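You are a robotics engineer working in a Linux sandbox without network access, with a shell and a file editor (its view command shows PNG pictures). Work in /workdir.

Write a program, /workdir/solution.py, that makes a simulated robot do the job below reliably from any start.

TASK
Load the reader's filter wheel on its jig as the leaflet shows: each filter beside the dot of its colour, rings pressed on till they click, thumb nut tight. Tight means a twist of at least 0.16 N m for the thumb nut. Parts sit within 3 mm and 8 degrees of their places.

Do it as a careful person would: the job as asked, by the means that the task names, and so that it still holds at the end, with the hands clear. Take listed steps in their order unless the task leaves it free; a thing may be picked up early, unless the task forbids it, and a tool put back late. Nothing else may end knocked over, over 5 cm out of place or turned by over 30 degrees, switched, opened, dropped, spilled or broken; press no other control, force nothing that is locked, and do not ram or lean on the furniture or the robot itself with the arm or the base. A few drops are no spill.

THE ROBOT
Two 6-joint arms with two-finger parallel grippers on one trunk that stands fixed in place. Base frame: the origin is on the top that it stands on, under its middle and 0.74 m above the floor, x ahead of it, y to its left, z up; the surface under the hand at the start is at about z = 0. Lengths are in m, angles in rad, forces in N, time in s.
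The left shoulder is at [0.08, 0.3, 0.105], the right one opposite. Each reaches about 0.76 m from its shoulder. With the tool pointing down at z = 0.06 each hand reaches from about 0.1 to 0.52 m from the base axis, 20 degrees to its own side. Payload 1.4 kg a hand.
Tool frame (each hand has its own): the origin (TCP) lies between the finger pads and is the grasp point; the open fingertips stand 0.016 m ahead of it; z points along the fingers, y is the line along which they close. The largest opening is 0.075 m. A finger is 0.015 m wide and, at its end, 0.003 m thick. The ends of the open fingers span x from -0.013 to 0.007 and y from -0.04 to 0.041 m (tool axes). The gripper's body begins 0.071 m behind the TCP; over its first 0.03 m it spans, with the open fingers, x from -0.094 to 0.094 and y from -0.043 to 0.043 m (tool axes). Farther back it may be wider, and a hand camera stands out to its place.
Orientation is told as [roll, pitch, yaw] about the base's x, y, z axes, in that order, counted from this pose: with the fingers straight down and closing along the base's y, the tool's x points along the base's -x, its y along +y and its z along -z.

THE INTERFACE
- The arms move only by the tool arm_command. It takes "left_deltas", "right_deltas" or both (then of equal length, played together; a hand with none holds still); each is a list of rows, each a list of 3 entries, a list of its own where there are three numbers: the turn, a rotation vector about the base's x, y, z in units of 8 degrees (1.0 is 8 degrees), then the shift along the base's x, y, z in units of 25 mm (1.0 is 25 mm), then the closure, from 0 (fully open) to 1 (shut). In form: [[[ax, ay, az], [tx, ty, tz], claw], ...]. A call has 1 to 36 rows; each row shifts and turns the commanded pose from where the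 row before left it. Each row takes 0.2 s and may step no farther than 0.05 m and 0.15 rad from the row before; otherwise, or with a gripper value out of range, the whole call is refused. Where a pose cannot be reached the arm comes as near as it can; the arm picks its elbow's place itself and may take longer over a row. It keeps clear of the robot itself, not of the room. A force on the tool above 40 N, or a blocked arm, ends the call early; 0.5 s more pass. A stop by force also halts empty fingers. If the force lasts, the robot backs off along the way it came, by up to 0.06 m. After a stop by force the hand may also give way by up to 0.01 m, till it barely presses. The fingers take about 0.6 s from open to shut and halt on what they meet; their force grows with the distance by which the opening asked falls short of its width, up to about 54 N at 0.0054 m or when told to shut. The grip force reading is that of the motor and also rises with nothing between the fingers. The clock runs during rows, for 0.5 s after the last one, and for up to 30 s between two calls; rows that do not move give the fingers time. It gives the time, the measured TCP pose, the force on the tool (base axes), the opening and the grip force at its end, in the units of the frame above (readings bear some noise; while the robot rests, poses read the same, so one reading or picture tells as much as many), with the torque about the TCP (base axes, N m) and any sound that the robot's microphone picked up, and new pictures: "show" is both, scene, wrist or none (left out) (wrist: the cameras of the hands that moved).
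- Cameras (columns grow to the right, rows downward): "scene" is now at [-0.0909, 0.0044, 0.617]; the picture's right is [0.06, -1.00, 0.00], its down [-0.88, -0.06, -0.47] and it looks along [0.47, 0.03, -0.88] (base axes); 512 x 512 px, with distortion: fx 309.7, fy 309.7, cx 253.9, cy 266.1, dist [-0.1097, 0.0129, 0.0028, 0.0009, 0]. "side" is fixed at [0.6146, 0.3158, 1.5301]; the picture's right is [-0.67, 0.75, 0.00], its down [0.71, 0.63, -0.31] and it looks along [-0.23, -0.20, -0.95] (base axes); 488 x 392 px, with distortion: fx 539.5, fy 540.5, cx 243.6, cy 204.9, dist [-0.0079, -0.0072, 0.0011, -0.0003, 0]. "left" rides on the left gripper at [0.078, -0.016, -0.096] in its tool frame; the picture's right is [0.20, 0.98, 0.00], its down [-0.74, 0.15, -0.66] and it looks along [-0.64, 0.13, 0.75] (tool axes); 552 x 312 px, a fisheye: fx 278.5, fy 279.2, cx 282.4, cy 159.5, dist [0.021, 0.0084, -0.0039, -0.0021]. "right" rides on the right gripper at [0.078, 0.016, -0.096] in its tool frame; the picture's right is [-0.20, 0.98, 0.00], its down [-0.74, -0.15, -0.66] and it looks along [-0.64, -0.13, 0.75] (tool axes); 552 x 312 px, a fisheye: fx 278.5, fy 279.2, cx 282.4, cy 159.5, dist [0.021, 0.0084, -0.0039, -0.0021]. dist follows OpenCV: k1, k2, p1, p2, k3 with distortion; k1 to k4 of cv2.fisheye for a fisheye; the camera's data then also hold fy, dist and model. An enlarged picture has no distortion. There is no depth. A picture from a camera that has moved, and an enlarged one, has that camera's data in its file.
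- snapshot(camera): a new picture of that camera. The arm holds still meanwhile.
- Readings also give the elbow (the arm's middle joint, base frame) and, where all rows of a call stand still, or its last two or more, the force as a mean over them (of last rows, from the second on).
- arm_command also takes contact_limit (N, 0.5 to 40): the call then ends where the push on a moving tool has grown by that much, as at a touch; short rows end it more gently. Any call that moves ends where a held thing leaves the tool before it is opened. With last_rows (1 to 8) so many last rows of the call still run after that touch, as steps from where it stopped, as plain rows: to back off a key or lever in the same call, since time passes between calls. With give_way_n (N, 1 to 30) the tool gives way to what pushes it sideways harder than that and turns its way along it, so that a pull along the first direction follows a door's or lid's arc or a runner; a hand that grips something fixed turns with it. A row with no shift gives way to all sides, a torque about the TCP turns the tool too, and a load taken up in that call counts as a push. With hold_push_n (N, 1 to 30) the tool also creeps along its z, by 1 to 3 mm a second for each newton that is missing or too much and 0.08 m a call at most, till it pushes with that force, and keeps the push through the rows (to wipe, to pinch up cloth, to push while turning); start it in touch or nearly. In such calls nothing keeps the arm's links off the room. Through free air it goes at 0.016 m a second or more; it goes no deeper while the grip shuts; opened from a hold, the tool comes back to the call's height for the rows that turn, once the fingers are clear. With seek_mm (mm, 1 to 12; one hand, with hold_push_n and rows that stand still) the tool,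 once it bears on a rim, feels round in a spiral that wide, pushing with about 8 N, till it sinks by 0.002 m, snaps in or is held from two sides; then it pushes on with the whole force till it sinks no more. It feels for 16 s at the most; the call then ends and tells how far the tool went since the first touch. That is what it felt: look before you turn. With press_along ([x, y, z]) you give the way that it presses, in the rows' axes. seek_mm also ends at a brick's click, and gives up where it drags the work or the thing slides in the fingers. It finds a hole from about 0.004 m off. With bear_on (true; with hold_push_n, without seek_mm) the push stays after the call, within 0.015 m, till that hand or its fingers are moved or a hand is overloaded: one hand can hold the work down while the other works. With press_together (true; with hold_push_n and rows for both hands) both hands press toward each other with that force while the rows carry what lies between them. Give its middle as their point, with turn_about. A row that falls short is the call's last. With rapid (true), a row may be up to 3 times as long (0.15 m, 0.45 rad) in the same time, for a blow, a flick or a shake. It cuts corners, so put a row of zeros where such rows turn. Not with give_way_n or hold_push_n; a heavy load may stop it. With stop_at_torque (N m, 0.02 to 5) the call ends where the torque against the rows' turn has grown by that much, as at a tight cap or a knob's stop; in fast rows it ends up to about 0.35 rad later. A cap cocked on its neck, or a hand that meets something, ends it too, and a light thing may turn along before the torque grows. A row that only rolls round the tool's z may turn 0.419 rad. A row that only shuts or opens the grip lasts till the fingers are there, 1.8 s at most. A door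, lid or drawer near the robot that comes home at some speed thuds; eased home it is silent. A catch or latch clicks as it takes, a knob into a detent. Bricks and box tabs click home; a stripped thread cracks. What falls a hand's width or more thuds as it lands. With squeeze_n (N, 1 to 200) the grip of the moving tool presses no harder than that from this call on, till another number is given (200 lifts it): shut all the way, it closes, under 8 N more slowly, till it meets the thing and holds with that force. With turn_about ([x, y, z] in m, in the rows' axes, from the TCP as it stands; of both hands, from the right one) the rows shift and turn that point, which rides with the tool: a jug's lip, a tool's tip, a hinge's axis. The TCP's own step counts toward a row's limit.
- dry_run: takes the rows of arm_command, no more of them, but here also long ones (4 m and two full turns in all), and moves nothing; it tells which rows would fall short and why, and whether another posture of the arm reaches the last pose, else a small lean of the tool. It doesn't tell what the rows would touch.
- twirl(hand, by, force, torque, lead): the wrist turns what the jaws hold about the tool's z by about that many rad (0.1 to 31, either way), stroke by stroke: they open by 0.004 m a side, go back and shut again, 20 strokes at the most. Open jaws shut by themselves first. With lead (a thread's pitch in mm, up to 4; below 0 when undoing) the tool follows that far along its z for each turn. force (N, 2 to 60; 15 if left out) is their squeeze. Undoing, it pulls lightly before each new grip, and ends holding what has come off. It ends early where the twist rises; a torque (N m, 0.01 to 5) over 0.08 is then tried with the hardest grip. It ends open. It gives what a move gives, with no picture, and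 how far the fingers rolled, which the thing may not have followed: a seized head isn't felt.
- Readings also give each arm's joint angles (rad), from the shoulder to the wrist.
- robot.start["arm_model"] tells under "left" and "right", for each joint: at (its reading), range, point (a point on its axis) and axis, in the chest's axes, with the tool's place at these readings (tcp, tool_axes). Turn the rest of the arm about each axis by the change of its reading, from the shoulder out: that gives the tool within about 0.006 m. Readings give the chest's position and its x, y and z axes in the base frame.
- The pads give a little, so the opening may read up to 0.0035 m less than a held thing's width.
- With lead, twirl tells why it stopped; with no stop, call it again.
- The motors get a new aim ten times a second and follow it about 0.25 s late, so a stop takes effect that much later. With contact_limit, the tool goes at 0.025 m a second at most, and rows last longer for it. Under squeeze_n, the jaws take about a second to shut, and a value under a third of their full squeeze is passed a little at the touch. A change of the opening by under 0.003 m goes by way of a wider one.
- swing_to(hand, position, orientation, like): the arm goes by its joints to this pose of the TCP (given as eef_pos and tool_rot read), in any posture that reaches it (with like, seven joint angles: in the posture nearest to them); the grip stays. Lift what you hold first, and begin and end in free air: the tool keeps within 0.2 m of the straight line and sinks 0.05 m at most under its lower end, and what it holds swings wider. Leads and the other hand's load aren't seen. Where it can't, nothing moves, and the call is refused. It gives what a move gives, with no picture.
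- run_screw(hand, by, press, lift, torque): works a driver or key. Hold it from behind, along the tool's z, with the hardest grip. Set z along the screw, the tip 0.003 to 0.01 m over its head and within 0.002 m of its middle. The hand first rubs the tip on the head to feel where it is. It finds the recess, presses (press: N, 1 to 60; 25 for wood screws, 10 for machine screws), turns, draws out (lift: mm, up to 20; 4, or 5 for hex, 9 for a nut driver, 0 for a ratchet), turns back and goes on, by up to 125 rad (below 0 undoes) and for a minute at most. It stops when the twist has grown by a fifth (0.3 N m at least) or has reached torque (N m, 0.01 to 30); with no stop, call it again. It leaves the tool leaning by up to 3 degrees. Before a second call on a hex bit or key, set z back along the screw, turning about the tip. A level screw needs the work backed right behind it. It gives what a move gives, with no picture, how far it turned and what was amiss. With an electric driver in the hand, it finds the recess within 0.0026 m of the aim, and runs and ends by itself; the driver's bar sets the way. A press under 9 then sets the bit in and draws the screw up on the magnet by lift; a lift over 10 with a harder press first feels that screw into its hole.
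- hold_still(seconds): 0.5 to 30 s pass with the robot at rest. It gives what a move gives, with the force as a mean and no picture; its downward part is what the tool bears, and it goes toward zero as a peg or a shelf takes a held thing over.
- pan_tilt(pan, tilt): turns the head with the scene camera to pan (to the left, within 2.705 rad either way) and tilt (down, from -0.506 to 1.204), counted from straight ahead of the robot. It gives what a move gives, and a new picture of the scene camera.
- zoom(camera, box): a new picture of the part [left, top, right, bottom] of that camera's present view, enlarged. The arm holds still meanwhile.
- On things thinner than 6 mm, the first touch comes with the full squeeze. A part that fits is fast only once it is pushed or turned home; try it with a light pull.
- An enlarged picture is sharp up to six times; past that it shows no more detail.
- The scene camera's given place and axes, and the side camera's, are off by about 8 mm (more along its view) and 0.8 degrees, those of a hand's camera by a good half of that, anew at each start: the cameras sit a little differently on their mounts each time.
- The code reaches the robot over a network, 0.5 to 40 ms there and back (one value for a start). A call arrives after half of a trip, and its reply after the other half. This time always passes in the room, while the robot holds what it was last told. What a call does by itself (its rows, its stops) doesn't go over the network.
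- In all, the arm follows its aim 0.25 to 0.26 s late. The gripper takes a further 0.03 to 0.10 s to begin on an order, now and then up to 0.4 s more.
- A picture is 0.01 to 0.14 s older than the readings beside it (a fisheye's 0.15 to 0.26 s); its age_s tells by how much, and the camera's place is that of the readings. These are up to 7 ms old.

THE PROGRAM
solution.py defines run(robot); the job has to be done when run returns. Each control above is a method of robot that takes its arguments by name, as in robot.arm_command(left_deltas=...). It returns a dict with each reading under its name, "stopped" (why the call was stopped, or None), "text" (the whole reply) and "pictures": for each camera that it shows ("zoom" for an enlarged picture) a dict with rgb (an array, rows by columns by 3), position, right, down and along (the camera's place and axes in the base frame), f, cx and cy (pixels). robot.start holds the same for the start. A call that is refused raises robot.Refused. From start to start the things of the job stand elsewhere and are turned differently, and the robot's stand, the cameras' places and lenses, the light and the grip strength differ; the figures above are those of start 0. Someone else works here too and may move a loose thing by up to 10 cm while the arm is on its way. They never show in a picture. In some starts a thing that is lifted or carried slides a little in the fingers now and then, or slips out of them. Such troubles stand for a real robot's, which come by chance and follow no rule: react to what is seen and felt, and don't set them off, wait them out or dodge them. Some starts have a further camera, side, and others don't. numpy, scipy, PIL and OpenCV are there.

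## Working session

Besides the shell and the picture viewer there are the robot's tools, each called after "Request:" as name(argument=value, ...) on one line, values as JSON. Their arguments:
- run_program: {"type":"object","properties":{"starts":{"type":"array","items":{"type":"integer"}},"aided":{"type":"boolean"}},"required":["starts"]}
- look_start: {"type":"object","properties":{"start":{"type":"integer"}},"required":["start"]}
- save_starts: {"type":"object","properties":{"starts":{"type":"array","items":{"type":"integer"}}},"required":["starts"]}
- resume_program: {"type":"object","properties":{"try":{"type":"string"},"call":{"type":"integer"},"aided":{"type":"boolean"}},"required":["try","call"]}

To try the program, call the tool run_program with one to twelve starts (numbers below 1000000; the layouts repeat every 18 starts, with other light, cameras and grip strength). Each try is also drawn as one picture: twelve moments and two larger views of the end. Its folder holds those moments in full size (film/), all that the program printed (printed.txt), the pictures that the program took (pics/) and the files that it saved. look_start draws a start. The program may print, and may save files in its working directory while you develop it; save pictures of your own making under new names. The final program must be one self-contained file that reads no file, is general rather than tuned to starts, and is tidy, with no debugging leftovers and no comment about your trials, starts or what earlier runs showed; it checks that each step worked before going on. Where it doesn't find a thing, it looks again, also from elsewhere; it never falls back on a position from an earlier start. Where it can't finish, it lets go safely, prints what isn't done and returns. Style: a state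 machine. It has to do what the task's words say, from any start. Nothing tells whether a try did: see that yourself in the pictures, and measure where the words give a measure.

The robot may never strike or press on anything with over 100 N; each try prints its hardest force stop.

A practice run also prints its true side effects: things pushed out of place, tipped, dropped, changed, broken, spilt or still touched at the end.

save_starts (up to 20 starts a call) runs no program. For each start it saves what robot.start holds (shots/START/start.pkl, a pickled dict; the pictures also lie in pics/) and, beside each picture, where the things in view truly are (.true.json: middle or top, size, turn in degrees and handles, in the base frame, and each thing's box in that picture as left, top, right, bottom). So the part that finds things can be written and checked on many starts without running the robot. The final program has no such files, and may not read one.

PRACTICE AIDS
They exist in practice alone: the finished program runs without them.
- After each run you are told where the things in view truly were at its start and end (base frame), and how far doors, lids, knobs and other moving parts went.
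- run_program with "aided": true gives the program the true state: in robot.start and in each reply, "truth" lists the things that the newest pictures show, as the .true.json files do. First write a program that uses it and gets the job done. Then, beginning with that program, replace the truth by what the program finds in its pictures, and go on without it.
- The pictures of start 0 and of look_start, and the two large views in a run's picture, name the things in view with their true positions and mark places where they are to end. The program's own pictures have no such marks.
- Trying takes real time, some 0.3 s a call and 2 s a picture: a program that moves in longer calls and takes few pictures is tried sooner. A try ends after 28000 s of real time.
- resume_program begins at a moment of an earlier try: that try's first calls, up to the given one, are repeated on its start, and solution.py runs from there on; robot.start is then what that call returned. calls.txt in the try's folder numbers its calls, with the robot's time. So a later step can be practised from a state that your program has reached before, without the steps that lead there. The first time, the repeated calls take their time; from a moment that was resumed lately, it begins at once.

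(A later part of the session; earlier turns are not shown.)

View /workdir/tmp/a.png

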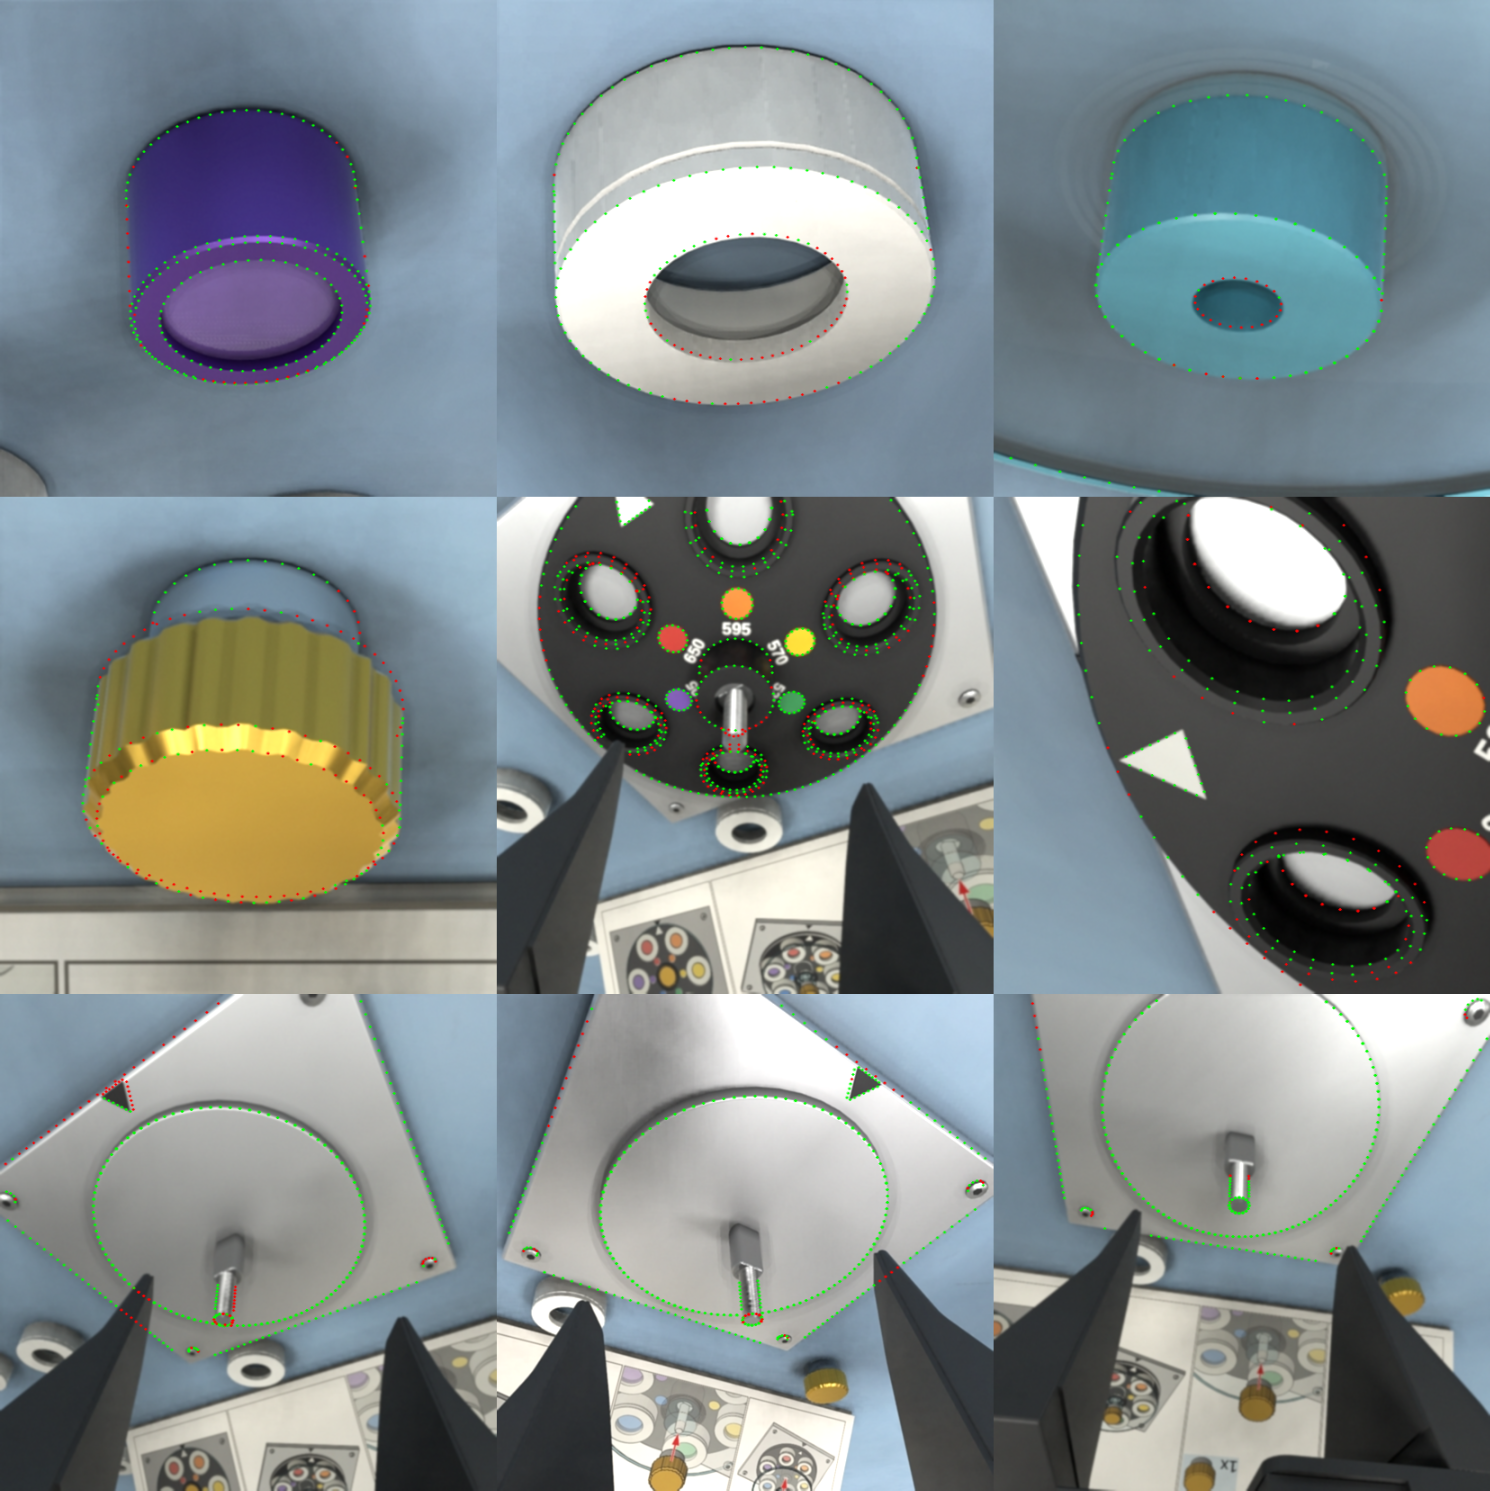

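```bash
cd /workdir && ls -la . src runs && wc -l src/*.py *.py && cat src/a_geom.py src/b_shapes.py
```

```text
.:
total 216
drwxr-xr-x  9 agent agent  4096 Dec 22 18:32 .
drwxr-xr-x 22 root  root   4096 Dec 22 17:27 ..
drwxr-xr-x  2 agent agent  4096 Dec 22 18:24 __pycache__
-rw-r--r--  1 agent agent   257 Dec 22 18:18 build.py
-rw-r--r--  1 agent agent  1640 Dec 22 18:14 c1.py
-rw-r--r--  1 agent agent   689 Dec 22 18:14 c2.py
-rw-r--r--  1 agent agent  3368 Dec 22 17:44 dev.py
-rw-r--r--  1 agent agent  2348 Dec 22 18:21 ex.py
-rw-r--r--  1 agent agent  1848 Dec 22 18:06 f1.py
-rw-r--r--  1 agent agent  2358 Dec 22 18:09 f2.py
-rw-r--r--  1 agent agent  1795 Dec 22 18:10 f3.py
-rw-r--r--  1 agent agent   654 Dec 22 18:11 f4.py
-rw-r--r--  1 agent agent  1089 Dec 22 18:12 f5.py
-rw-r--r--  1 agent agent   292 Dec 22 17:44 g1.py
-rw-r--r--  1 agent agent  1542 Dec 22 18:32 g10.py
-rw-r--r--  1 agent agent   247 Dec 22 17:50 g2.py
-rw-r--r--  1 agent agent  3450 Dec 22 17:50 g3.py
-rw-r--r--  1 agent agent  1053 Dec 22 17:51 g4.py
-rw-r--r--  1 agent agent  2154 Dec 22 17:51 g5.py
-rw-r--r--  1 agent agent  2092 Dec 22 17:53 g6.py
-rw-r--r--  1 agent agent   244 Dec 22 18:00 g7.py
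-rw-r--r--  1 agent agent   192 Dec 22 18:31 g8.py
-rw-r--r--  1 agent agent  4188 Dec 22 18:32 g9.py
-rw-r--r--  1 agent agent  4078 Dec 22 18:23 hooks.py
-rw-r--r--  1 agent agent  1522 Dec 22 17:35 kin.py
-rw-r--r--  1 agent agent 48554 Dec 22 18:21 lib.py
-rw-r--r--  1 agent agent   788 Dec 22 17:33 mont.py
drwxr-xr-x  2 agent agent  4096 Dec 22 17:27 pics
-rw-r--r--  1 agent agent   443 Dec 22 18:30 raw.py
-rw-r--r--  1 agent agent   974 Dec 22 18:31 replay.py
drwxr-xr-x 23 agent agent  4096 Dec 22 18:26 runs
drwxr-xr-x 20 agent agent  4096 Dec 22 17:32 shots
-rw-r--r--  1 agent agent  1469 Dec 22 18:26 solution.py
drwxr-xr-x  2 agent agent  4096 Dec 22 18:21 src
drwxr-xr-x  3 agent agent  4096 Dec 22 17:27 start0
-rw-r--r--  1 agent agent  2607 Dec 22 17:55 t1.py
-rw-r--r--  1 agent agent  1972 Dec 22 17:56 t2.py
drwxr-xr-x  3 agent agent  4096 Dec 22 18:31 tmp
-rw-r--r--  1 agent agent   380 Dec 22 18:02 v1.py
-rw-r--r--  1 agent agent   437 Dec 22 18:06 v2.py
-rw-r--r--  1 agent agent  5373 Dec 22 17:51 vis0.py

runs:
total 92
drwxr-xr-x 23 agent agent 4096 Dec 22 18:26 .
drwxr-xr-x  9 agent agent 4096 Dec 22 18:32 ..
drwxr-xr-x  4 agent agent 4096 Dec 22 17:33 002_start0
drwxr-xr-x  4 agent agent 4096 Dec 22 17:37 003_start0
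drwxr-xr-x  4 agent agent 4096 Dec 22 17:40 004_start0
drwxr-xr-x  4 agent agent 4096 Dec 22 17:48 005_start0
drwxr-xr-x  4 agent agent 4096 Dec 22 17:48 005_start18
drwxr-xr-x  4 agent agent 4096 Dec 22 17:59 006_start0
drwxr-xr-x  4 agent agent 4096 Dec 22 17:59 006_start1
drwxr-xr-x  4 agent agent 4096 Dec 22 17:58 006_start12
drwxr-xr-x  4 agent agent 4096 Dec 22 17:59 006_start14
drwxr-xr-x  4 agent agent 4096 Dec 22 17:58 006_start16
drwxr-xr-x  4 agent agent 4096 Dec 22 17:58 006_start2
drwxr-xr-x  4 agent agent 4096 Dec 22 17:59 006_start3
drwxr-xr-x  4 agent agent 4096 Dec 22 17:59 006_start4
drwxr-xr-x  4 agent agent 4096 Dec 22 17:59 006_start5
drwxr-xr-x  4 agent agent 4096 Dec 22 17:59 006_start6
drwxr-xr-x  4 agent agent 4096 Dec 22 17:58 006_start7
drwxr-xr-x  4 agent agent 4096 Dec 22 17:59 006_start9
drwxr-xr-x  5 agent agent 4096 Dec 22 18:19 007_start0
drwxr-xr-x  5 agent agent 4096 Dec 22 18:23 008_start0
drwxr-xr-x  5 agent agent 4096 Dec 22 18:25 009_start0
drwxr-xr-x  5 agent agent 4096 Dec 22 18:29 010_start0

src:
total 72
drwxr-xr-x 2 agent agent  4096 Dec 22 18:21 .
drwxr-xr-x 9 agent agent  4096 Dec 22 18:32 ..
-rw-r--r-- 1 agent agent  2495 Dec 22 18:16 a_geom.py
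-rw-r--r-- 1 agent agent  8110 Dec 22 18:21 b_shapes.py
-rw-r--r-- 1 agent agent 12671 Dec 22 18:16 c_vision.py
-rw-r--r-- 1 agent agent  2639 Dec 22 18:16 d_belief.py
-rw-r--r-- 1 agent agent  8826 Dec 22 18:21 e_arm.py
-rw-r--r-- 1 agent agent  8592 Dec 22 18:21 f_bench.py
-rw-r--r-- 1 agent agent  5209 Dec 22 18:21 g_plan.py
   101 src/a_geom.py
   171 src/b_shapes.py
   231 src/c_vision.py
    73 src/d_belief.py
   171 src/e_arm.py
   164 src/f_bench.py
   103 src/g_plan.py
     5 build.py
    21 c1.py
    12 c2.py
    68 dev.py
    45 ex.py
    37 f1.py
    43 f2.py
    32 f3.py
    13 f4.py
    16 f5.py
     7 g1.py
    17 g10.py
     7 g2.py
    46 g3.py
    15 g4.py
    29 g5.py
    30 g6.py
     6 g7.py
     3 g8.py
    50 g9.py
    85 hooks.py
    35 kin.py
  1026 lib.py
    15 mont.py
     9 raw.py
    21 replay.py
    23 solution.py
    43 t1.py
    27 t2.py
     5 v1.py
     9 v2.py
   107 vis0.py
  2921 total
from dataclasses import dataclass

import cv2
import numpy as np
from scipy.spatial.transform import Rotation

MM = 1e-3
DEG = np.pi / 180
UP = np.array([0.0, 0.0, 1.0])
TOOL_DOWN = np.diag([-1.0, 1.0, -1.0])


# ---------------------------------------------------------------- poses (4 x 4 matrices)

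def rot(vector):
    return cv2.Rodrigues(np.asarray(vector, float).reshape(3, 1))[0]


def rotvec(matrix):
    return Rotation.from_matrix(matrix[:3, :3]).as_rotvec()


def pose(position=(0, 0, 0), rotation=None):
    out = np.eye(4)
    out[:3, 3] = position
    if rotation is not None:
        out[:3, :3] = rotation
    return out


def upright(position, yaw=0.0):
    return pose(position, rot(UP * yaw))


def inv(frame):
    return pose(-frame[:3, :3].T @ frame[:3, 3], frame[:3, :3].T)


def apply(frame, points):
    return np.asarray(points, float) @ frame[:3, :3].T + frame[:3, 3]


def nudged(frame, step):
    """The frame turned by step[:3] about its own origin and shifted by step[3:]."""
    return pose(frame[:3, 3] + step[3:], rot(step[:3]) @ frame[:3, :3])


def difference(frame, origin):
    """The step that nudges origin onto frame."""
    return np.r_[rotvec(frame[:3, :3] @ origin[:3, :3].T), frame[:3, 3] - origin[:3, 3]]


def yaw_of(frame):
    return np.arctan2(frame[1, 0], frame[0, 0])


def lean_of(frame):
    return np.arccos(np.clip(frame[2, 2], -1, 1))


def wrap(angle):
    return (angle + np.pi) % (2 * np.pi) - np.pi


def heading(angle):
    return np.array([np.cos(angle), np.sin(angle), 0.0])


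def norm(vector):
    return float(np.linalg.norm(vector))


def tool_rotation(yaw, tilt):
    """Fingers down and closing level, then leaning by tilt so that they point along yaw."""
    return rot(UP * yaw) @ rot([0, -tilt, 0]) @ TOOL_DOWN


def skew(vector):
    x, y, z = vector
    return np.array([[0, -z, y], [z, 0, -x], [-y, x, 0]])


def carried(lever):
    """Maps a step (turn, shift) about one point to the same step about a point lever away."""
    out = np.eye(6)
    out[3:, :3] = -skew(lever)
    return out


def turned(rotation):
    """Maps a step (turn, shift) from a frame's own axes to the axes that it is given in."""
    return np.kron(np.eye(2), rotation[:3, :3])


def spread(turn_deg, shift_mm):
    """Standard deviations of a step (turn, shift)."""
    return np.r_[np.broadcast_to(turn_deg, 3) * DEG, np.broadcast_to(shift_mm, 3) * MM]


def raised(frame, height):
    return pose(frame[:3, 3] + UP * height, frame[:3, :3])
# ---------------------------------------------------------------- what the things look like

class Shape:
    """Edges to look for and tubes that hide them, in a thing's own frame. Sizes are given in mm."""

    def __init__(self):
        self.points, self.tangents = np.zeros((0, 3)), np.zeros((0, 3))
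        self.walls, self.tubes = [], []

    def _add(self, points, tangents):
        self.points = np.vstack([self.points, points * MM])
        self.tangents = np.vstack([self.tangents, tangents])
        return self

    def circle(self, radius, z, count, at=(0, 0)):
        angle = (np.arange(count) + 0.5) * 2 * np.pi / count
        cos, sin = np.cos(angle), np.sin(angle)
        return self._add(np.c_[at[0] + radius * cos, at[1] + radius * sin, z + 0 * cos], np.c_[-sin, cos, 0 * cos])

    def line(self, start, end, count):
        way = np.subtract(end, start)
        return self._add(start + np.linspace(0.12, 0.88, count)[:, None] * way, np.tile(way / norm(way), (count, 1)))

    def triangle(self, tip, base, half_width, z):
        corners = [(tip, 0, z), (base, half_width, z), (base, -half_width, z)]
        for index in range(3):
            self.line(corners[index], corners[index - 1], 7)
        return self

    def wall(self, radius, low, high):
        """A round wall about the axis, of which the two side lines are seen."""
        self.walls.append((radius * MM, np.linspace(low, high, 10)[1:-1] * MM))
        return self

    def tube(self, inner, outer, low, high, at=(0, 0)):
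        self.tubes.append(np.array([*at, inner, outer, low, high]) * MM)
        return self

    def hides(self, points, eye, margin=-0.2 * MM):
        """Which of the points the tubes, grown by margin, hide from the eye."""
        rays, hidden = eye - points, np.zeros(len(points), bool)
        for x, y, inner, outer, low, high in self.tubes:
            ends = (np.array([[low - margin], [high + margin]]) - points[:, 2]) / rays[:, 2]
            first, last = np.maximum(ends.min(0), 0), np.minimum(ends.max(0), 1)
            start, flat = points[:, :2] - (x, y), rays[:, :2]
            middle = np.clip(-(start * flat).sum(1) / (flat * flat).sum(1), first, last)
            near, one, two = (np.linalg.norm(start + t[:, None] * flat, axis=1) for t in (middle, first, last))
            hidden |= (last > first) & (near < outer + margin) & (np.maximum(one, two) > inner - margin * (inner > 0))
        return hidden

    def outline(self, eye):
        """The edge points that the eye sees, and the edges' directions there."""
        points, tangents = [self.points], [self.tangents]
        for radius, heights in self.walls:
            opening = np.arccos(min(radius / np.hypot(eye[0], eye[1]), 1))
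            for side in (-1, 1):
                points.append(radius * heading(np.arctan2(eye[1], eye[0]) + side * opening) + heights[:, None] * UP)
                tangents.append(np.tile(UP, (len(heights), 1)))
        points, tangents = np.vstack(points), np.vstack(tangents)
        seen = ~self.hides(points, eye)
        return points[seen], tangents[seen]


POCKET_ANGLES = (30 + 60 * np.arange(6)) * DEG
POCKET_RADIUS = 52.15 * MM
DOT_RADIUS = 26.6 * MM


def jig_shape():
    shape = Shape().circle(64.07, 14.3, 110).triangle(69.1, 79.8, 6.4, 8).wall(4, 40, 62).circle(3, 64, 12)
    corners = [(80, 90, 8), (80, -90, 8), (-80, -90, 8), (-80, 90, 8)]
    for index, (x, y, _) in enumerate(corners):
        shape.line(corners[index], corners[index - 1], 30)
        shape.circle(1.7, 10.4, 8, at=(68.7 * np.sign(x), 78.4 * np.sign(y)))
    return shape.tube(0, 64.07, 0, 14.3).tube(0, 7, 0, 37).tube(0, 4, 0, 63)


def wheel_shape():
    shape = Shape().circle(73, 8, 110).circle(73, 0, 110).circle(13.85, 26, 32).circle(7.35, 26, 16)
    shape.triangle(71.4, 60.1, 6.2, 8).tube(7.35, 13.85, 0, 26).tube(69, 73, 0, 8).tube(7.35, 38, 0, 8)
    for angle in POCKET_ANGLES:
        at = heading(angle)[:2] * POCKET_RADIUS / MM
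        shape.circle(5.2, 8, 16, at=heading(angle)[:2] * DOT_RADIUS / MM)
        shape.circle(15.6, 10.9, 24, at).circle(13.85, 10.9, 24, at).circle(9.7, 3, 20, at).circle(9.7, 0, 20, at)
        shape.tube(13.85, 27, 0, 8, at).tube(13.85, 15.6, 0, 10.9, at).tube(9.7, 15.6, 0, 3, at)
    return shape


def filter_shape():
    return Shape().circle(12.45, 16.7, 64).circle(12.45, 0, 64).circle(9.1, 17, 48).wall(12.45, 0, 17).tube(0, 12.45, 0, 16.7)


def ring_shape():
    return Shape().circle(19.45, 14.7, 80).circle(19.45, 0, 80).circle(10.25, 15, 56).wall(19.45, 0, 15).tube(10.25, 19.45, 0, 14.7)


def cover_shape():
    shape = Shape().circle(71, 2, 120).circle(13.9, 17, 48).circle(4.3, 17, 20).circle(13.9, 2, 48)
    return shape.wall(13.9, 2, 17).tube(4.3, 13.9, 0, 17)


def nut_shape():
    return Shape().circle(14.8, 22.7, 64).circle(14.8, 9.5, 64).wall(14.8, 9.5, 22.7).tube(0, 14.8, 9.5, 22.7)


def fingers_shape(opening):
    """The outline of the two fingers as the hand's camera sees it."""
    shape = Shape()
    edges = [((5.5, 3.1, 14.5), (5.3, 7.2, -8), 16), ((-9.2, 0, 13.3), (-30, 0, -14.4), 20),
             ((5.5, 0.8, 16), (5.5, 2.4, 16), 4), ((3.5, 0, 16), (-2.5, 0, 16), 5)]
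    for side in (-1, 1):
        for start, end, count in edges:
            shape.line(*[np.array([x, side * (opening / MM / 2 + y), z]) for x, y, z in (start, end)], count)
    return shape


# A finger's sections from the tip back, in mm: z, lowest x, highest x, thickness.
FINGER_SECTIONS = [(16, -7.5, 5.5, 3), (-12, -28.5, 6, 8.5), (-35, -50, 7, 22), (-56, -88, 8, 35)]


def finger_pieces(opening):
    """The corners of the convex pieces that the fingers are made of, in the tool frame."""
    return [np.array([(x * MM, side * (opening / 2 + y * MM), z * MM)
                      for z, low, high, thickness in pair for x in (low, high) for y in (0, thickness)])
            for side in (-1, 1) for pair in zip(FINGER_SECTIONS, FINGER_SECTIONS[1:])]


def hand_points(opening):
    """Points on the fingers, the gripper's body and its camera, in the tool frame."""
    sections, points = np.array(FINGER_SECTIONS)[::-1], []
    for z in (16, 11, 5, -3, -12, -22, -33, -44, -56):
        low, high, thickness = (np.interp(z, sections[:, 0], sections[:, column]) for column in (1, 2, 3))
        points += [(x, side * (opening / MM / 2 + y), z) for x in np.linspace(low, high, int((high - low) / 7) + 2)
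                   for y in (0, thickness) for side in (-1, 1)]
    points += [(x, y, z) for x in np.linspace(-94, 94, 11) for y in np.linspace(-43, 43, 5) for z in (-71, -110)]
    return np.array(points) * MM


@dataclass(frozen=True, eq=False)
class Kind:
    name: str
    shape: Shape
    bulk: tuple                 # (radius, height) of the upright cylinders that it fills, the widest first
    face: tuple                 # (height, radius) of the circles by which it is spotted
    bite: float = 0.0           # how far down from its top the fingertips reach
    mark: tuple = None          # (x, z, +1 if light or -1 if dark) of the triangle that gives its direction

    @property
    def radius(self):
        return self.bulk[0][0]

    @property
    def height(self):
        return self.bulk[-1][1]

    @property
    def width(self):
        """Across the place where the fingers take it."""
        return 2 * self.bulk[-1][0]


JIG = Kind("jig", jig_shape(), ((0.064, 0.0143), (0.007, 0.037), (0.004, 0.064)), ((0.0143, 0.064),),
           mark=(0.076, 0.008, -1))
WHEEL = Kind("wheel", wheel_shape(), ((0.073, 0.0105), (0.014, 0.026)), ((0.006, 0.073),), 0.012, (0.064, 0.008, 1))
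FILTER = Kind("filter", filter_shape(), ((0.0125, 0.017),), ((0.017, 0.01245), (0.017, 0.0091)), 0.0075)
RING = Kind("ring", ring_shape(), ((0.0195, 0.015),), ((0.015, 0.01945), (0.015, 0.01025)), 0.010)
COVER = Kind("cover", cover_shape(), ((0.071, 0.003), (0.014, 0.017)), ((0.002, 0.0705), (0.017, 0.0139)), 0.011)
NUT = Kind("nut", nut_shape(), ((0.015, 0.024),), ((0.023, 0.0146),), 0.012)

HUES = {"red": 4, "orange": 26, "yellow": 47, "green": 137, "blue": 216, "purple": 264}
BRASS_HUE, TURQUOISE_HUE = 42, 187
```

```bash
cd /workdir && cat src/c_vision.py src/d_belief.py
```

```text
# ---------------------------------------------------------------- finding edges in pictures

class View:
    """An enlarged, distortion-free picture and the camera that took it."""

    def __init__(self, picture, camera):
        self.camera = camera
        self.image = cv2.GaussianBlur(picture["rgb"].astype(np.float32), (0, 0), 0.8)
        self.size = np.array(self.image.shape[1::-1])
        self.f, self.centre = picture["f"], np.array([picture["cx"], picture["cy"]])
        self.covered = np.zeros(self.image.shape[:2], np.uint8)
        self.pose = camera.pose()

    def pixels(self, points):
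        local = apply(inv(self.pose), points)
        return self.f * local[..., :2] / np.maximum(local[..., 2:], 1e-3) + self.centre

    def motion(self, points, origin):
        """How the points' pixels move with a step (turn, shift) about origin: n x 2 x 6."""
        local = apply(inv(self.pose), points)
        depth = local[:, 2, None, None]
        slope = np.concatenate([np.tile(np.eye(2), (len(local), 1, 1)), -local[:, :2, None] / depth], axis=2)
        shift = self.f / depth * slope @ self.pose[:3, :3].T
        return np.concatenate([np.cross((points - origin)[:, None], shift), shift], axis=2)

    def cover(self, corners):
        """Marks the convex body with these corners as standing in the way."""
        hull = cv2.convexHull(np.clip(self.pixels(corners), -9000, 9000).astype(np.int32))
        cv2.fillConvexPoly(self.covered, hull, 1)
        cv2.polylines(self.covered, [hull], True, 1, int(self.f / 70) + 4)

    def shows(self, pixels):
        column, row = np.clip(pixels, 0, self.size - 1).astype(int).T
        return ((pixels > 3) & (pixels < self.size - 4)).all(axis=1) & (self.covered[row, column] == 0)

    def sample(self, pixels):
        pixels = pixels.astype(np.float32)
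        return cv2.remap(self.image, pixels[..., 0], pixels[..., 1], cv2.INTER_CUBIC, borderMode=cv2.BORDER_REPLICATE)

    def colour(self, points):
        """The median colour (red, green, blue) at the points, or None if they don't show."""
        pixels = self.pixels(points)
        pixels = pixels[self.shows(pixels)]
        return np.median(self.sample(pixels[None])[0], axis=0) if len(pixels) else None

    def edges_across(self, pixels, normals, reach):
        """The distance along each normal to the likeliest edge within reach, and its contrast."""
        steps = np.arange(-reach - 1, reach + 1.01, 0.5)
        lines = pixels[:, None] + steps[:, None] * normals[:, None]
        along = normals[:, None, ::-1] * (-1.5, 1.5)
        profile = (self.sample(lines - along) + self.sample(lines) + self.sample(lines + along)) / 3
        slope = np.linalg.norm(profile[:, 2:] - profile[:, :-2], axis=2)
        before, middle, after = slope[:, :-2], slope[:, 1:-1], slope[:, 2:]
        peaks = middle * (middle >= after) * (middle > before) * np.exp(-0.5 * (steps[2:-2] / reach) ** 2)
        best = np.arange(len(pixels)), peaks.argmax(axis=1)
        bend = np.minimum(before[best] - 2 * middle[best] + after[best], -1e-6)
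        offset = steps[2:-2][best[1]] + np.clip(0.25 * (before[best] - after[best]) / bend, -0.5, 0.5)
        return offset, middle[best] * (peaks[best] > 0)


def edge_directions(image, faint):
    """Twice the edges' direction as a complex number for each pixel, of length near 1 on a clear edge."""
    across, down = cv2.Sobel(image, -1, 1, 0), cv2.Sobel(image, -1, 0, 1)
    xx, yy, xy = (across * across).sum(2), (down * down).sum(2), (across * down).sum(2)
    return ((xx - yy + 2j * xy) / (xx + yy + faint ** 2)).astype(np.complex64)


def hue_and_saturation(colour):
    hue, saturation, _ = cv2.cvtColor(np.float32([[colour]]) / 255, cv2.COLOR_RGB2HSV)[0, 0]
    return hue, saturation


def hue_gap(one, two):
    return abs((one - two + 180) % 360 - 180)


@dataclass
class Match:
    pose: np.ndarray            # the best pose by the picture and the guess
    rest: np.ndarray            # the further step to the best pose by the picture alone
    noise: np.ndarray           # the covariance of the latter
    share: float                # of the edge points in view, those that lie on an edge
    count: int                  # how many those are


class Matcher:
    """Fits a shape's edges to a view, starting from a guessed pose and the guess's covariance."""

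    COARSE = 4

    def __init__(self, view, shape, guess, doubt, hidden=None):
        self.view, self.shape, self.guess, self.doubt, self.hidden = view, shape, guess, doubt, hidden

    def outline(self, frame, clipped=True):
        """Pixels, normals and pixel motion of the edge points that should show."""
        view = self.view
        points, tangents = self.shape.outline(apply(inv(frame), view.pose[:3, 3]))
        points, tangents = apply(frame, points), tangents @ frame[:3, :3].T
        keep = view.shows(view.pixels(points)) if clipped else np.ones(len(points), bool)
        if self.hidden is not None:
            keep &= ~self.hidden(points)
        points, tangents = points[keep], tangents[keep]
        motion = view.motion(points, frame[:3, 3])
        along = np.einsum("nij,nj->ni", motion[:, :, 3:], tangents)
        normals = along[:, ::-1] * (-1, 1) / np.linalg.norm(along, axis=1, keepdims=True)
        return view.pixels(points), normals, motion

    def variants(self):
        """The guess, bent in the two ways that its doubt changes the outline most, shifts aside."""
        _, normals, motion = self.outline(self.guess)
        if len(normals) < 12:
            return []
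        root = np.linalg.cholesky(self.doubt)
        effect = np.einsum("ni,nij->nj", normals, motion) @ root
        effect -= normals @ np.linalg.lstsq(normals, effect, rcond=None)[0]
        _, sizes, ways = np.linalg.svd(effect / np.sqrt(len(normals)), full_matrices=False)
        counts = np.minimum((2.5 * sizes[:2] / 5 + 0.4).astype(int), (4, 2))
        amounts = [np.linspace(-2.5, 2.5, 2 * count + 3)[1:-1] for count in counts]
        return [nudged(self.guess, root @ (a * ways[0] + b * ways[1])) for a in amounts[0] for b in amounts[1]]

    def candidates(self):
        """Poses near the guess whose outline lies best on the picture's edges, the best first."""
        view, step = self.view, self.COARSE
        small = cv2.resize(view.image, None, fx=1 / step, fy=1 / step, interpolation=cv2.INTER_AREA)
        field = edge_directions(cv2.GaussianBlur(small, (0, 0), 0.7), 50) * (view.covered[::step, ::step] == 0)
        found = []
        for frame in self.variants():
            pixels, normals, motion = self.outline(frame)
            if len(pixels) < 12:
                continue
            middle = motion.mean(axis=0)
            scatter = middle @ self.doubt @ middle.T + np.eye(2)
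            reach = int(min(3.5 * np.sqrt(scatter.diagonal().max()), 220) / step) + 1
            padded = np.pad(field, reach)
            score = np.zeros((2 * reach + 1,) * 2, np.float32)
            for (column, row), turn in zip((pixels / step).astype(int), (normals @ (1, -1j)) ** 2):
                score += (padded[row:row + len(score), column:column + len(score)] * np.complex64(turn)).real
            shifts = np.stack(np.meshgrid(*[np.arange(-reach, reach + 1) * step] * 2), axis=-1)
            score = score / len(pixels) - 0.006 * (shifts @ np.linalg.inv(scatter) * shifts).sum(-1)
            best = np.unravel_index(score.argmax(), score.shape)
            found.append((score[best], nudged(frame, self.doubt @ middle.T @ np.linalg.solve(scatter, shifts[best]))))
        return [frame for _, frame in sorted(found, key=lambda entry: -entry[0])[:3]]

    def refine(self, frame):
        stiffness = np.linalg.inv(self.doubt)
        for reach in (9, 6, 4, 3, 2, 2):
            pixels, normals, motion = self.outline(frame)
            if len(pixels) < 12:
                return None
            offset, contrast = self.view.edges_across(pixels, normals, reach)
            effect = np.einsum("ni,nij->nj", normals, motion)
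            trust = np.clip((contrast - 1) / 8, 0, 1) * min(1, 60 / len(pixels))
            away, step = difference(frame, self.guess), np.zeros(6)
            for scale in np.array([0.6, 0.35, 0.25, 0.25]) * reach:
                weight = trust / (1 + ((offset - effect @ step) / scale) ** 2) ** 2 / max(0.4, scale / 2) ** 2
                information, pull = effect.T @ (effect * weight[:, None]), effect.T @ (weight * offset)
                step = np.linalg.solve(information + stiffness, pull - stiffness @ away)
            frame = nudged(frame, step)
        noise = np.linalg.inv(information + np.diag(spread(30, 200) ** -2.0))
        on_edge = (np.abs(offset - effect @ step) < 1) & (contrast > 2.5)
        return frame, noise, noise @ (pull - information @ step), on_edge

    def best(self):
        fits = [fit for fit in map(self.refine, self.candidates()) if fit is not None]
        if not fits:
            return None
        frame, noise, rest, on_edge = max(fits, key=lambda fit: fit[3].mean())
        return Match(frame, rest, noise, on_edge.mean(), int(on_edge.sum()))


# ---------------------------------------------------------------- spotting things on the table

def spots(view, kind, middle, reach):
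    """The places within reach of middle where the kind's circles show, the clearest first."""
    cell = 2 * MM if kind.radius > 0.05 else MM
    ticks = np.arange(-reach, reach, cell)
    grid = np.stack(np.meshgrid(middle[0] + ticks, middle[1] + ticks), axis=-1)
    blur = 0.4 * cell * view.f / norm(view.pose[:3, 3] - [*middle[:2], 0])
    image = cv2.GaussianBlur(view.image, (0, 0), blur)
    score = 0
    for height, radius in kind.face:
        pixels = view.pixels(np.dstack([grid, np.full(grid.shape[:2], height)])).astype(np.float32)
        from_above = cv2.remap(image, pixels[..., 0], pixels[..., 1], cv2.INTER_LINEAR, borderMode=cv2.BORDER_REPLICATE)
        field = edge_directions(from_above, 35) * view.shows(pixels.reshape(-1, 2)).reshape(grid.shape[:2])
        span = np.arange(-int(radius / cell) - 2, int(radius / cell) + 3)
        place = span + 1j * span[:, None]
        band = np.exp(-0.5 * ((np.abs(place) - radius / cell) / 0.6) ** 2)
        kernel = band / band.sum() * np.exp(2j * np.angle(place)) / len(kind.face)
        for part in (np.real, np.imag):
            score = score + cv2.filter2D(part(field).copy(), -1, part(kernel), borderType=cv2.BORDER_CONSTANT)
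    peaks = (score == cv2.dilate(score, np.ones((21, 21)))) & (score > 0.3)
    return grid[peaks][np.argsort(-score[peaks])][:16]


def direction(view, kind, place):
    """The yaw of a marked thing at place: its edges give it up to symmetry, its triangle decides."""
    x, z, sign = kind.mark
    yaws = np.arange(0, 360, 2) * DEG
    fit = np.zeros(len(yaws))
    for index, yaw in enumerate(yaws):
        frame = upright([*place, 0], yaw)
        pixels, normals, _ = Matcher(view, kind.shape, frame, None).outline(frame)
        if len(pixels):
            fit[index] = np.minimum(view.edges_across(pixels, normals, 2)[1], 10).mean()
    light = view.sample(view.pixels([[[*place, z] + x * heading(yaw) for yaw in yaws]]))[0].min(axis=1)
    fit = (fit - fit.min()) / (np.ptp(fit) + 1e-9)
    return yaws[np.argmax(fit + np.clip(sign * (light - np.median(light)) / 60, -1, 1))]


def ring_of_points(frame, radius, height):
    return apply(frame, [radius * heading(angle) + UP * height for angle in np.arange(24) * 15 * DEG])


def colour_name(view, kind, frame):
    """The colour of a filter at frame, "" for another kind that looks right, None for what does not."""
    radius, height = {FILTER: (0.006, 0.016), RING: (0.015, 0.015), NUT: (0.007, 0.024),
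                      COVER: (0.009, 0.017), WHEEL: (0.035, 0.008), JIG: (0.045, 0.0143)}[kind]
    colour = view.colour(ring_of_points(frame, radius, height))
    if colour is None:
        return None
    hue, saturation = hue_and_saturation(colour)
    if kind is FILTER:
        name = min(HUES, key=lambda name: hue_gap(hue, HUES[name]))
        least = 0.28 if name in ("green", "purple") else 0.47
        return name if saturation > least and hue_gap(hue, HUES[name]) < 25 else None
    around = view.colour(ring_of_points(frame, kind.radius + 0.012, 0))
    lightness = colour.mean() / (around.mean() if around is not None else 110)
    right = {RING: saturation < 0.25 and lightness > 0.95, JIG: saturation < 0.25 and lightness > 0.7,
             WHEEL: lightness < 0.7, NUT: saturation > 0.45 and hue_gap(hue, BRASS_HUE) < 14,
             COVER: saturation > 0.22 and hue_gap(hue, TURQUOISE_HUE) < 16}[kind]
    return "" if right else None
# ---------------------------------------------------------------- the estimate of where everything is

class Belief:
    """One Gaussian over the errors of the arms, the cameras and the things (a Kalman filter)."""

    def __init__(self):
        self.mean, self.cov = np.zeros(0), np.zeros((0, 0))

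    def add(self, sigma):
        block = slice(len(self.mean), len(self.mean) + len(sigma))
        self.mean, self.cov = np.pad(self.mean, (0, len(sigma))), np.pad(self.cov, (0, len(sigma)))
        self.fade(block, 0, sigma)
        return block

    def fade(self, block, kept, sigma):
        """Keeps only the share kept of what is known of the block; the rest is as unsure as sigma."""
        self.mean[block] *= kept
        self.cov[block] *= kept
        self.cov[:, block] *= kept
        self.widen(block, sigma * np.sqrt(1 - kept ** 2))

    def widen(self, block, sigma):
        self.cov[block, block] += np.diag(sigma ** 2)

    def surprise(self, effect, miss, noise):
        return miss @ np.linalg.solve(effect @ self.cov @ effect.T + noise, miss)

    def update(self, effect, miss, noise):
        shared = effect @ self.cov
        gain = np.linalg.solve(shared @ effect.T + noise, shared).T
        self.mean += gain @ miss
        self.cov -= gain @ shared
        self.cov = (self.cov + self.cov.T) / 2


class Body:
    """Something with an uncertain pose on its parent: a camera, a part, the jig."""

    def __init__(self, belief, parent, anchor, sigma):
        self.belief, self.parent, self.anchor = belief, parent, anchor
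        self.block = belief.add(sigma)

    def attach(self, parent, anchor, sigma):
        self.parent, self.anchor = parent, anchor
        self.belief.fade(self.block, 0, sigma)

    def local(self):
        return nudged(self.anchor, self.belief.mean[self.block])

    def base(self):
        return np.eye(4) if self.parent is None else self.parent.pose()

    def pose(self):
        return self.base() @ self.local()

    def place(self):
        return self.pose()[:3, 3]

    def effect(self, point):
        """How the belief's errors move this body, as a step (turn, shift) about point."""
        out = np.zeros((6, len(self.belief.mean))) if self.parent is None else self.parent.effect(point)
        out[:, self.block] = carried(point - self.place()) @ turned(self.base())
        return out


class Thing(Body):
    def __init__(self, belief, kind, colour, anchor, sigma):
        super().__init__(belief, None, anchor, sigma)
        self.kind, self.colour = kind, colour

    @property
    def name(self):
        return f"{self.colour} {self.kind.name}".strip()
```

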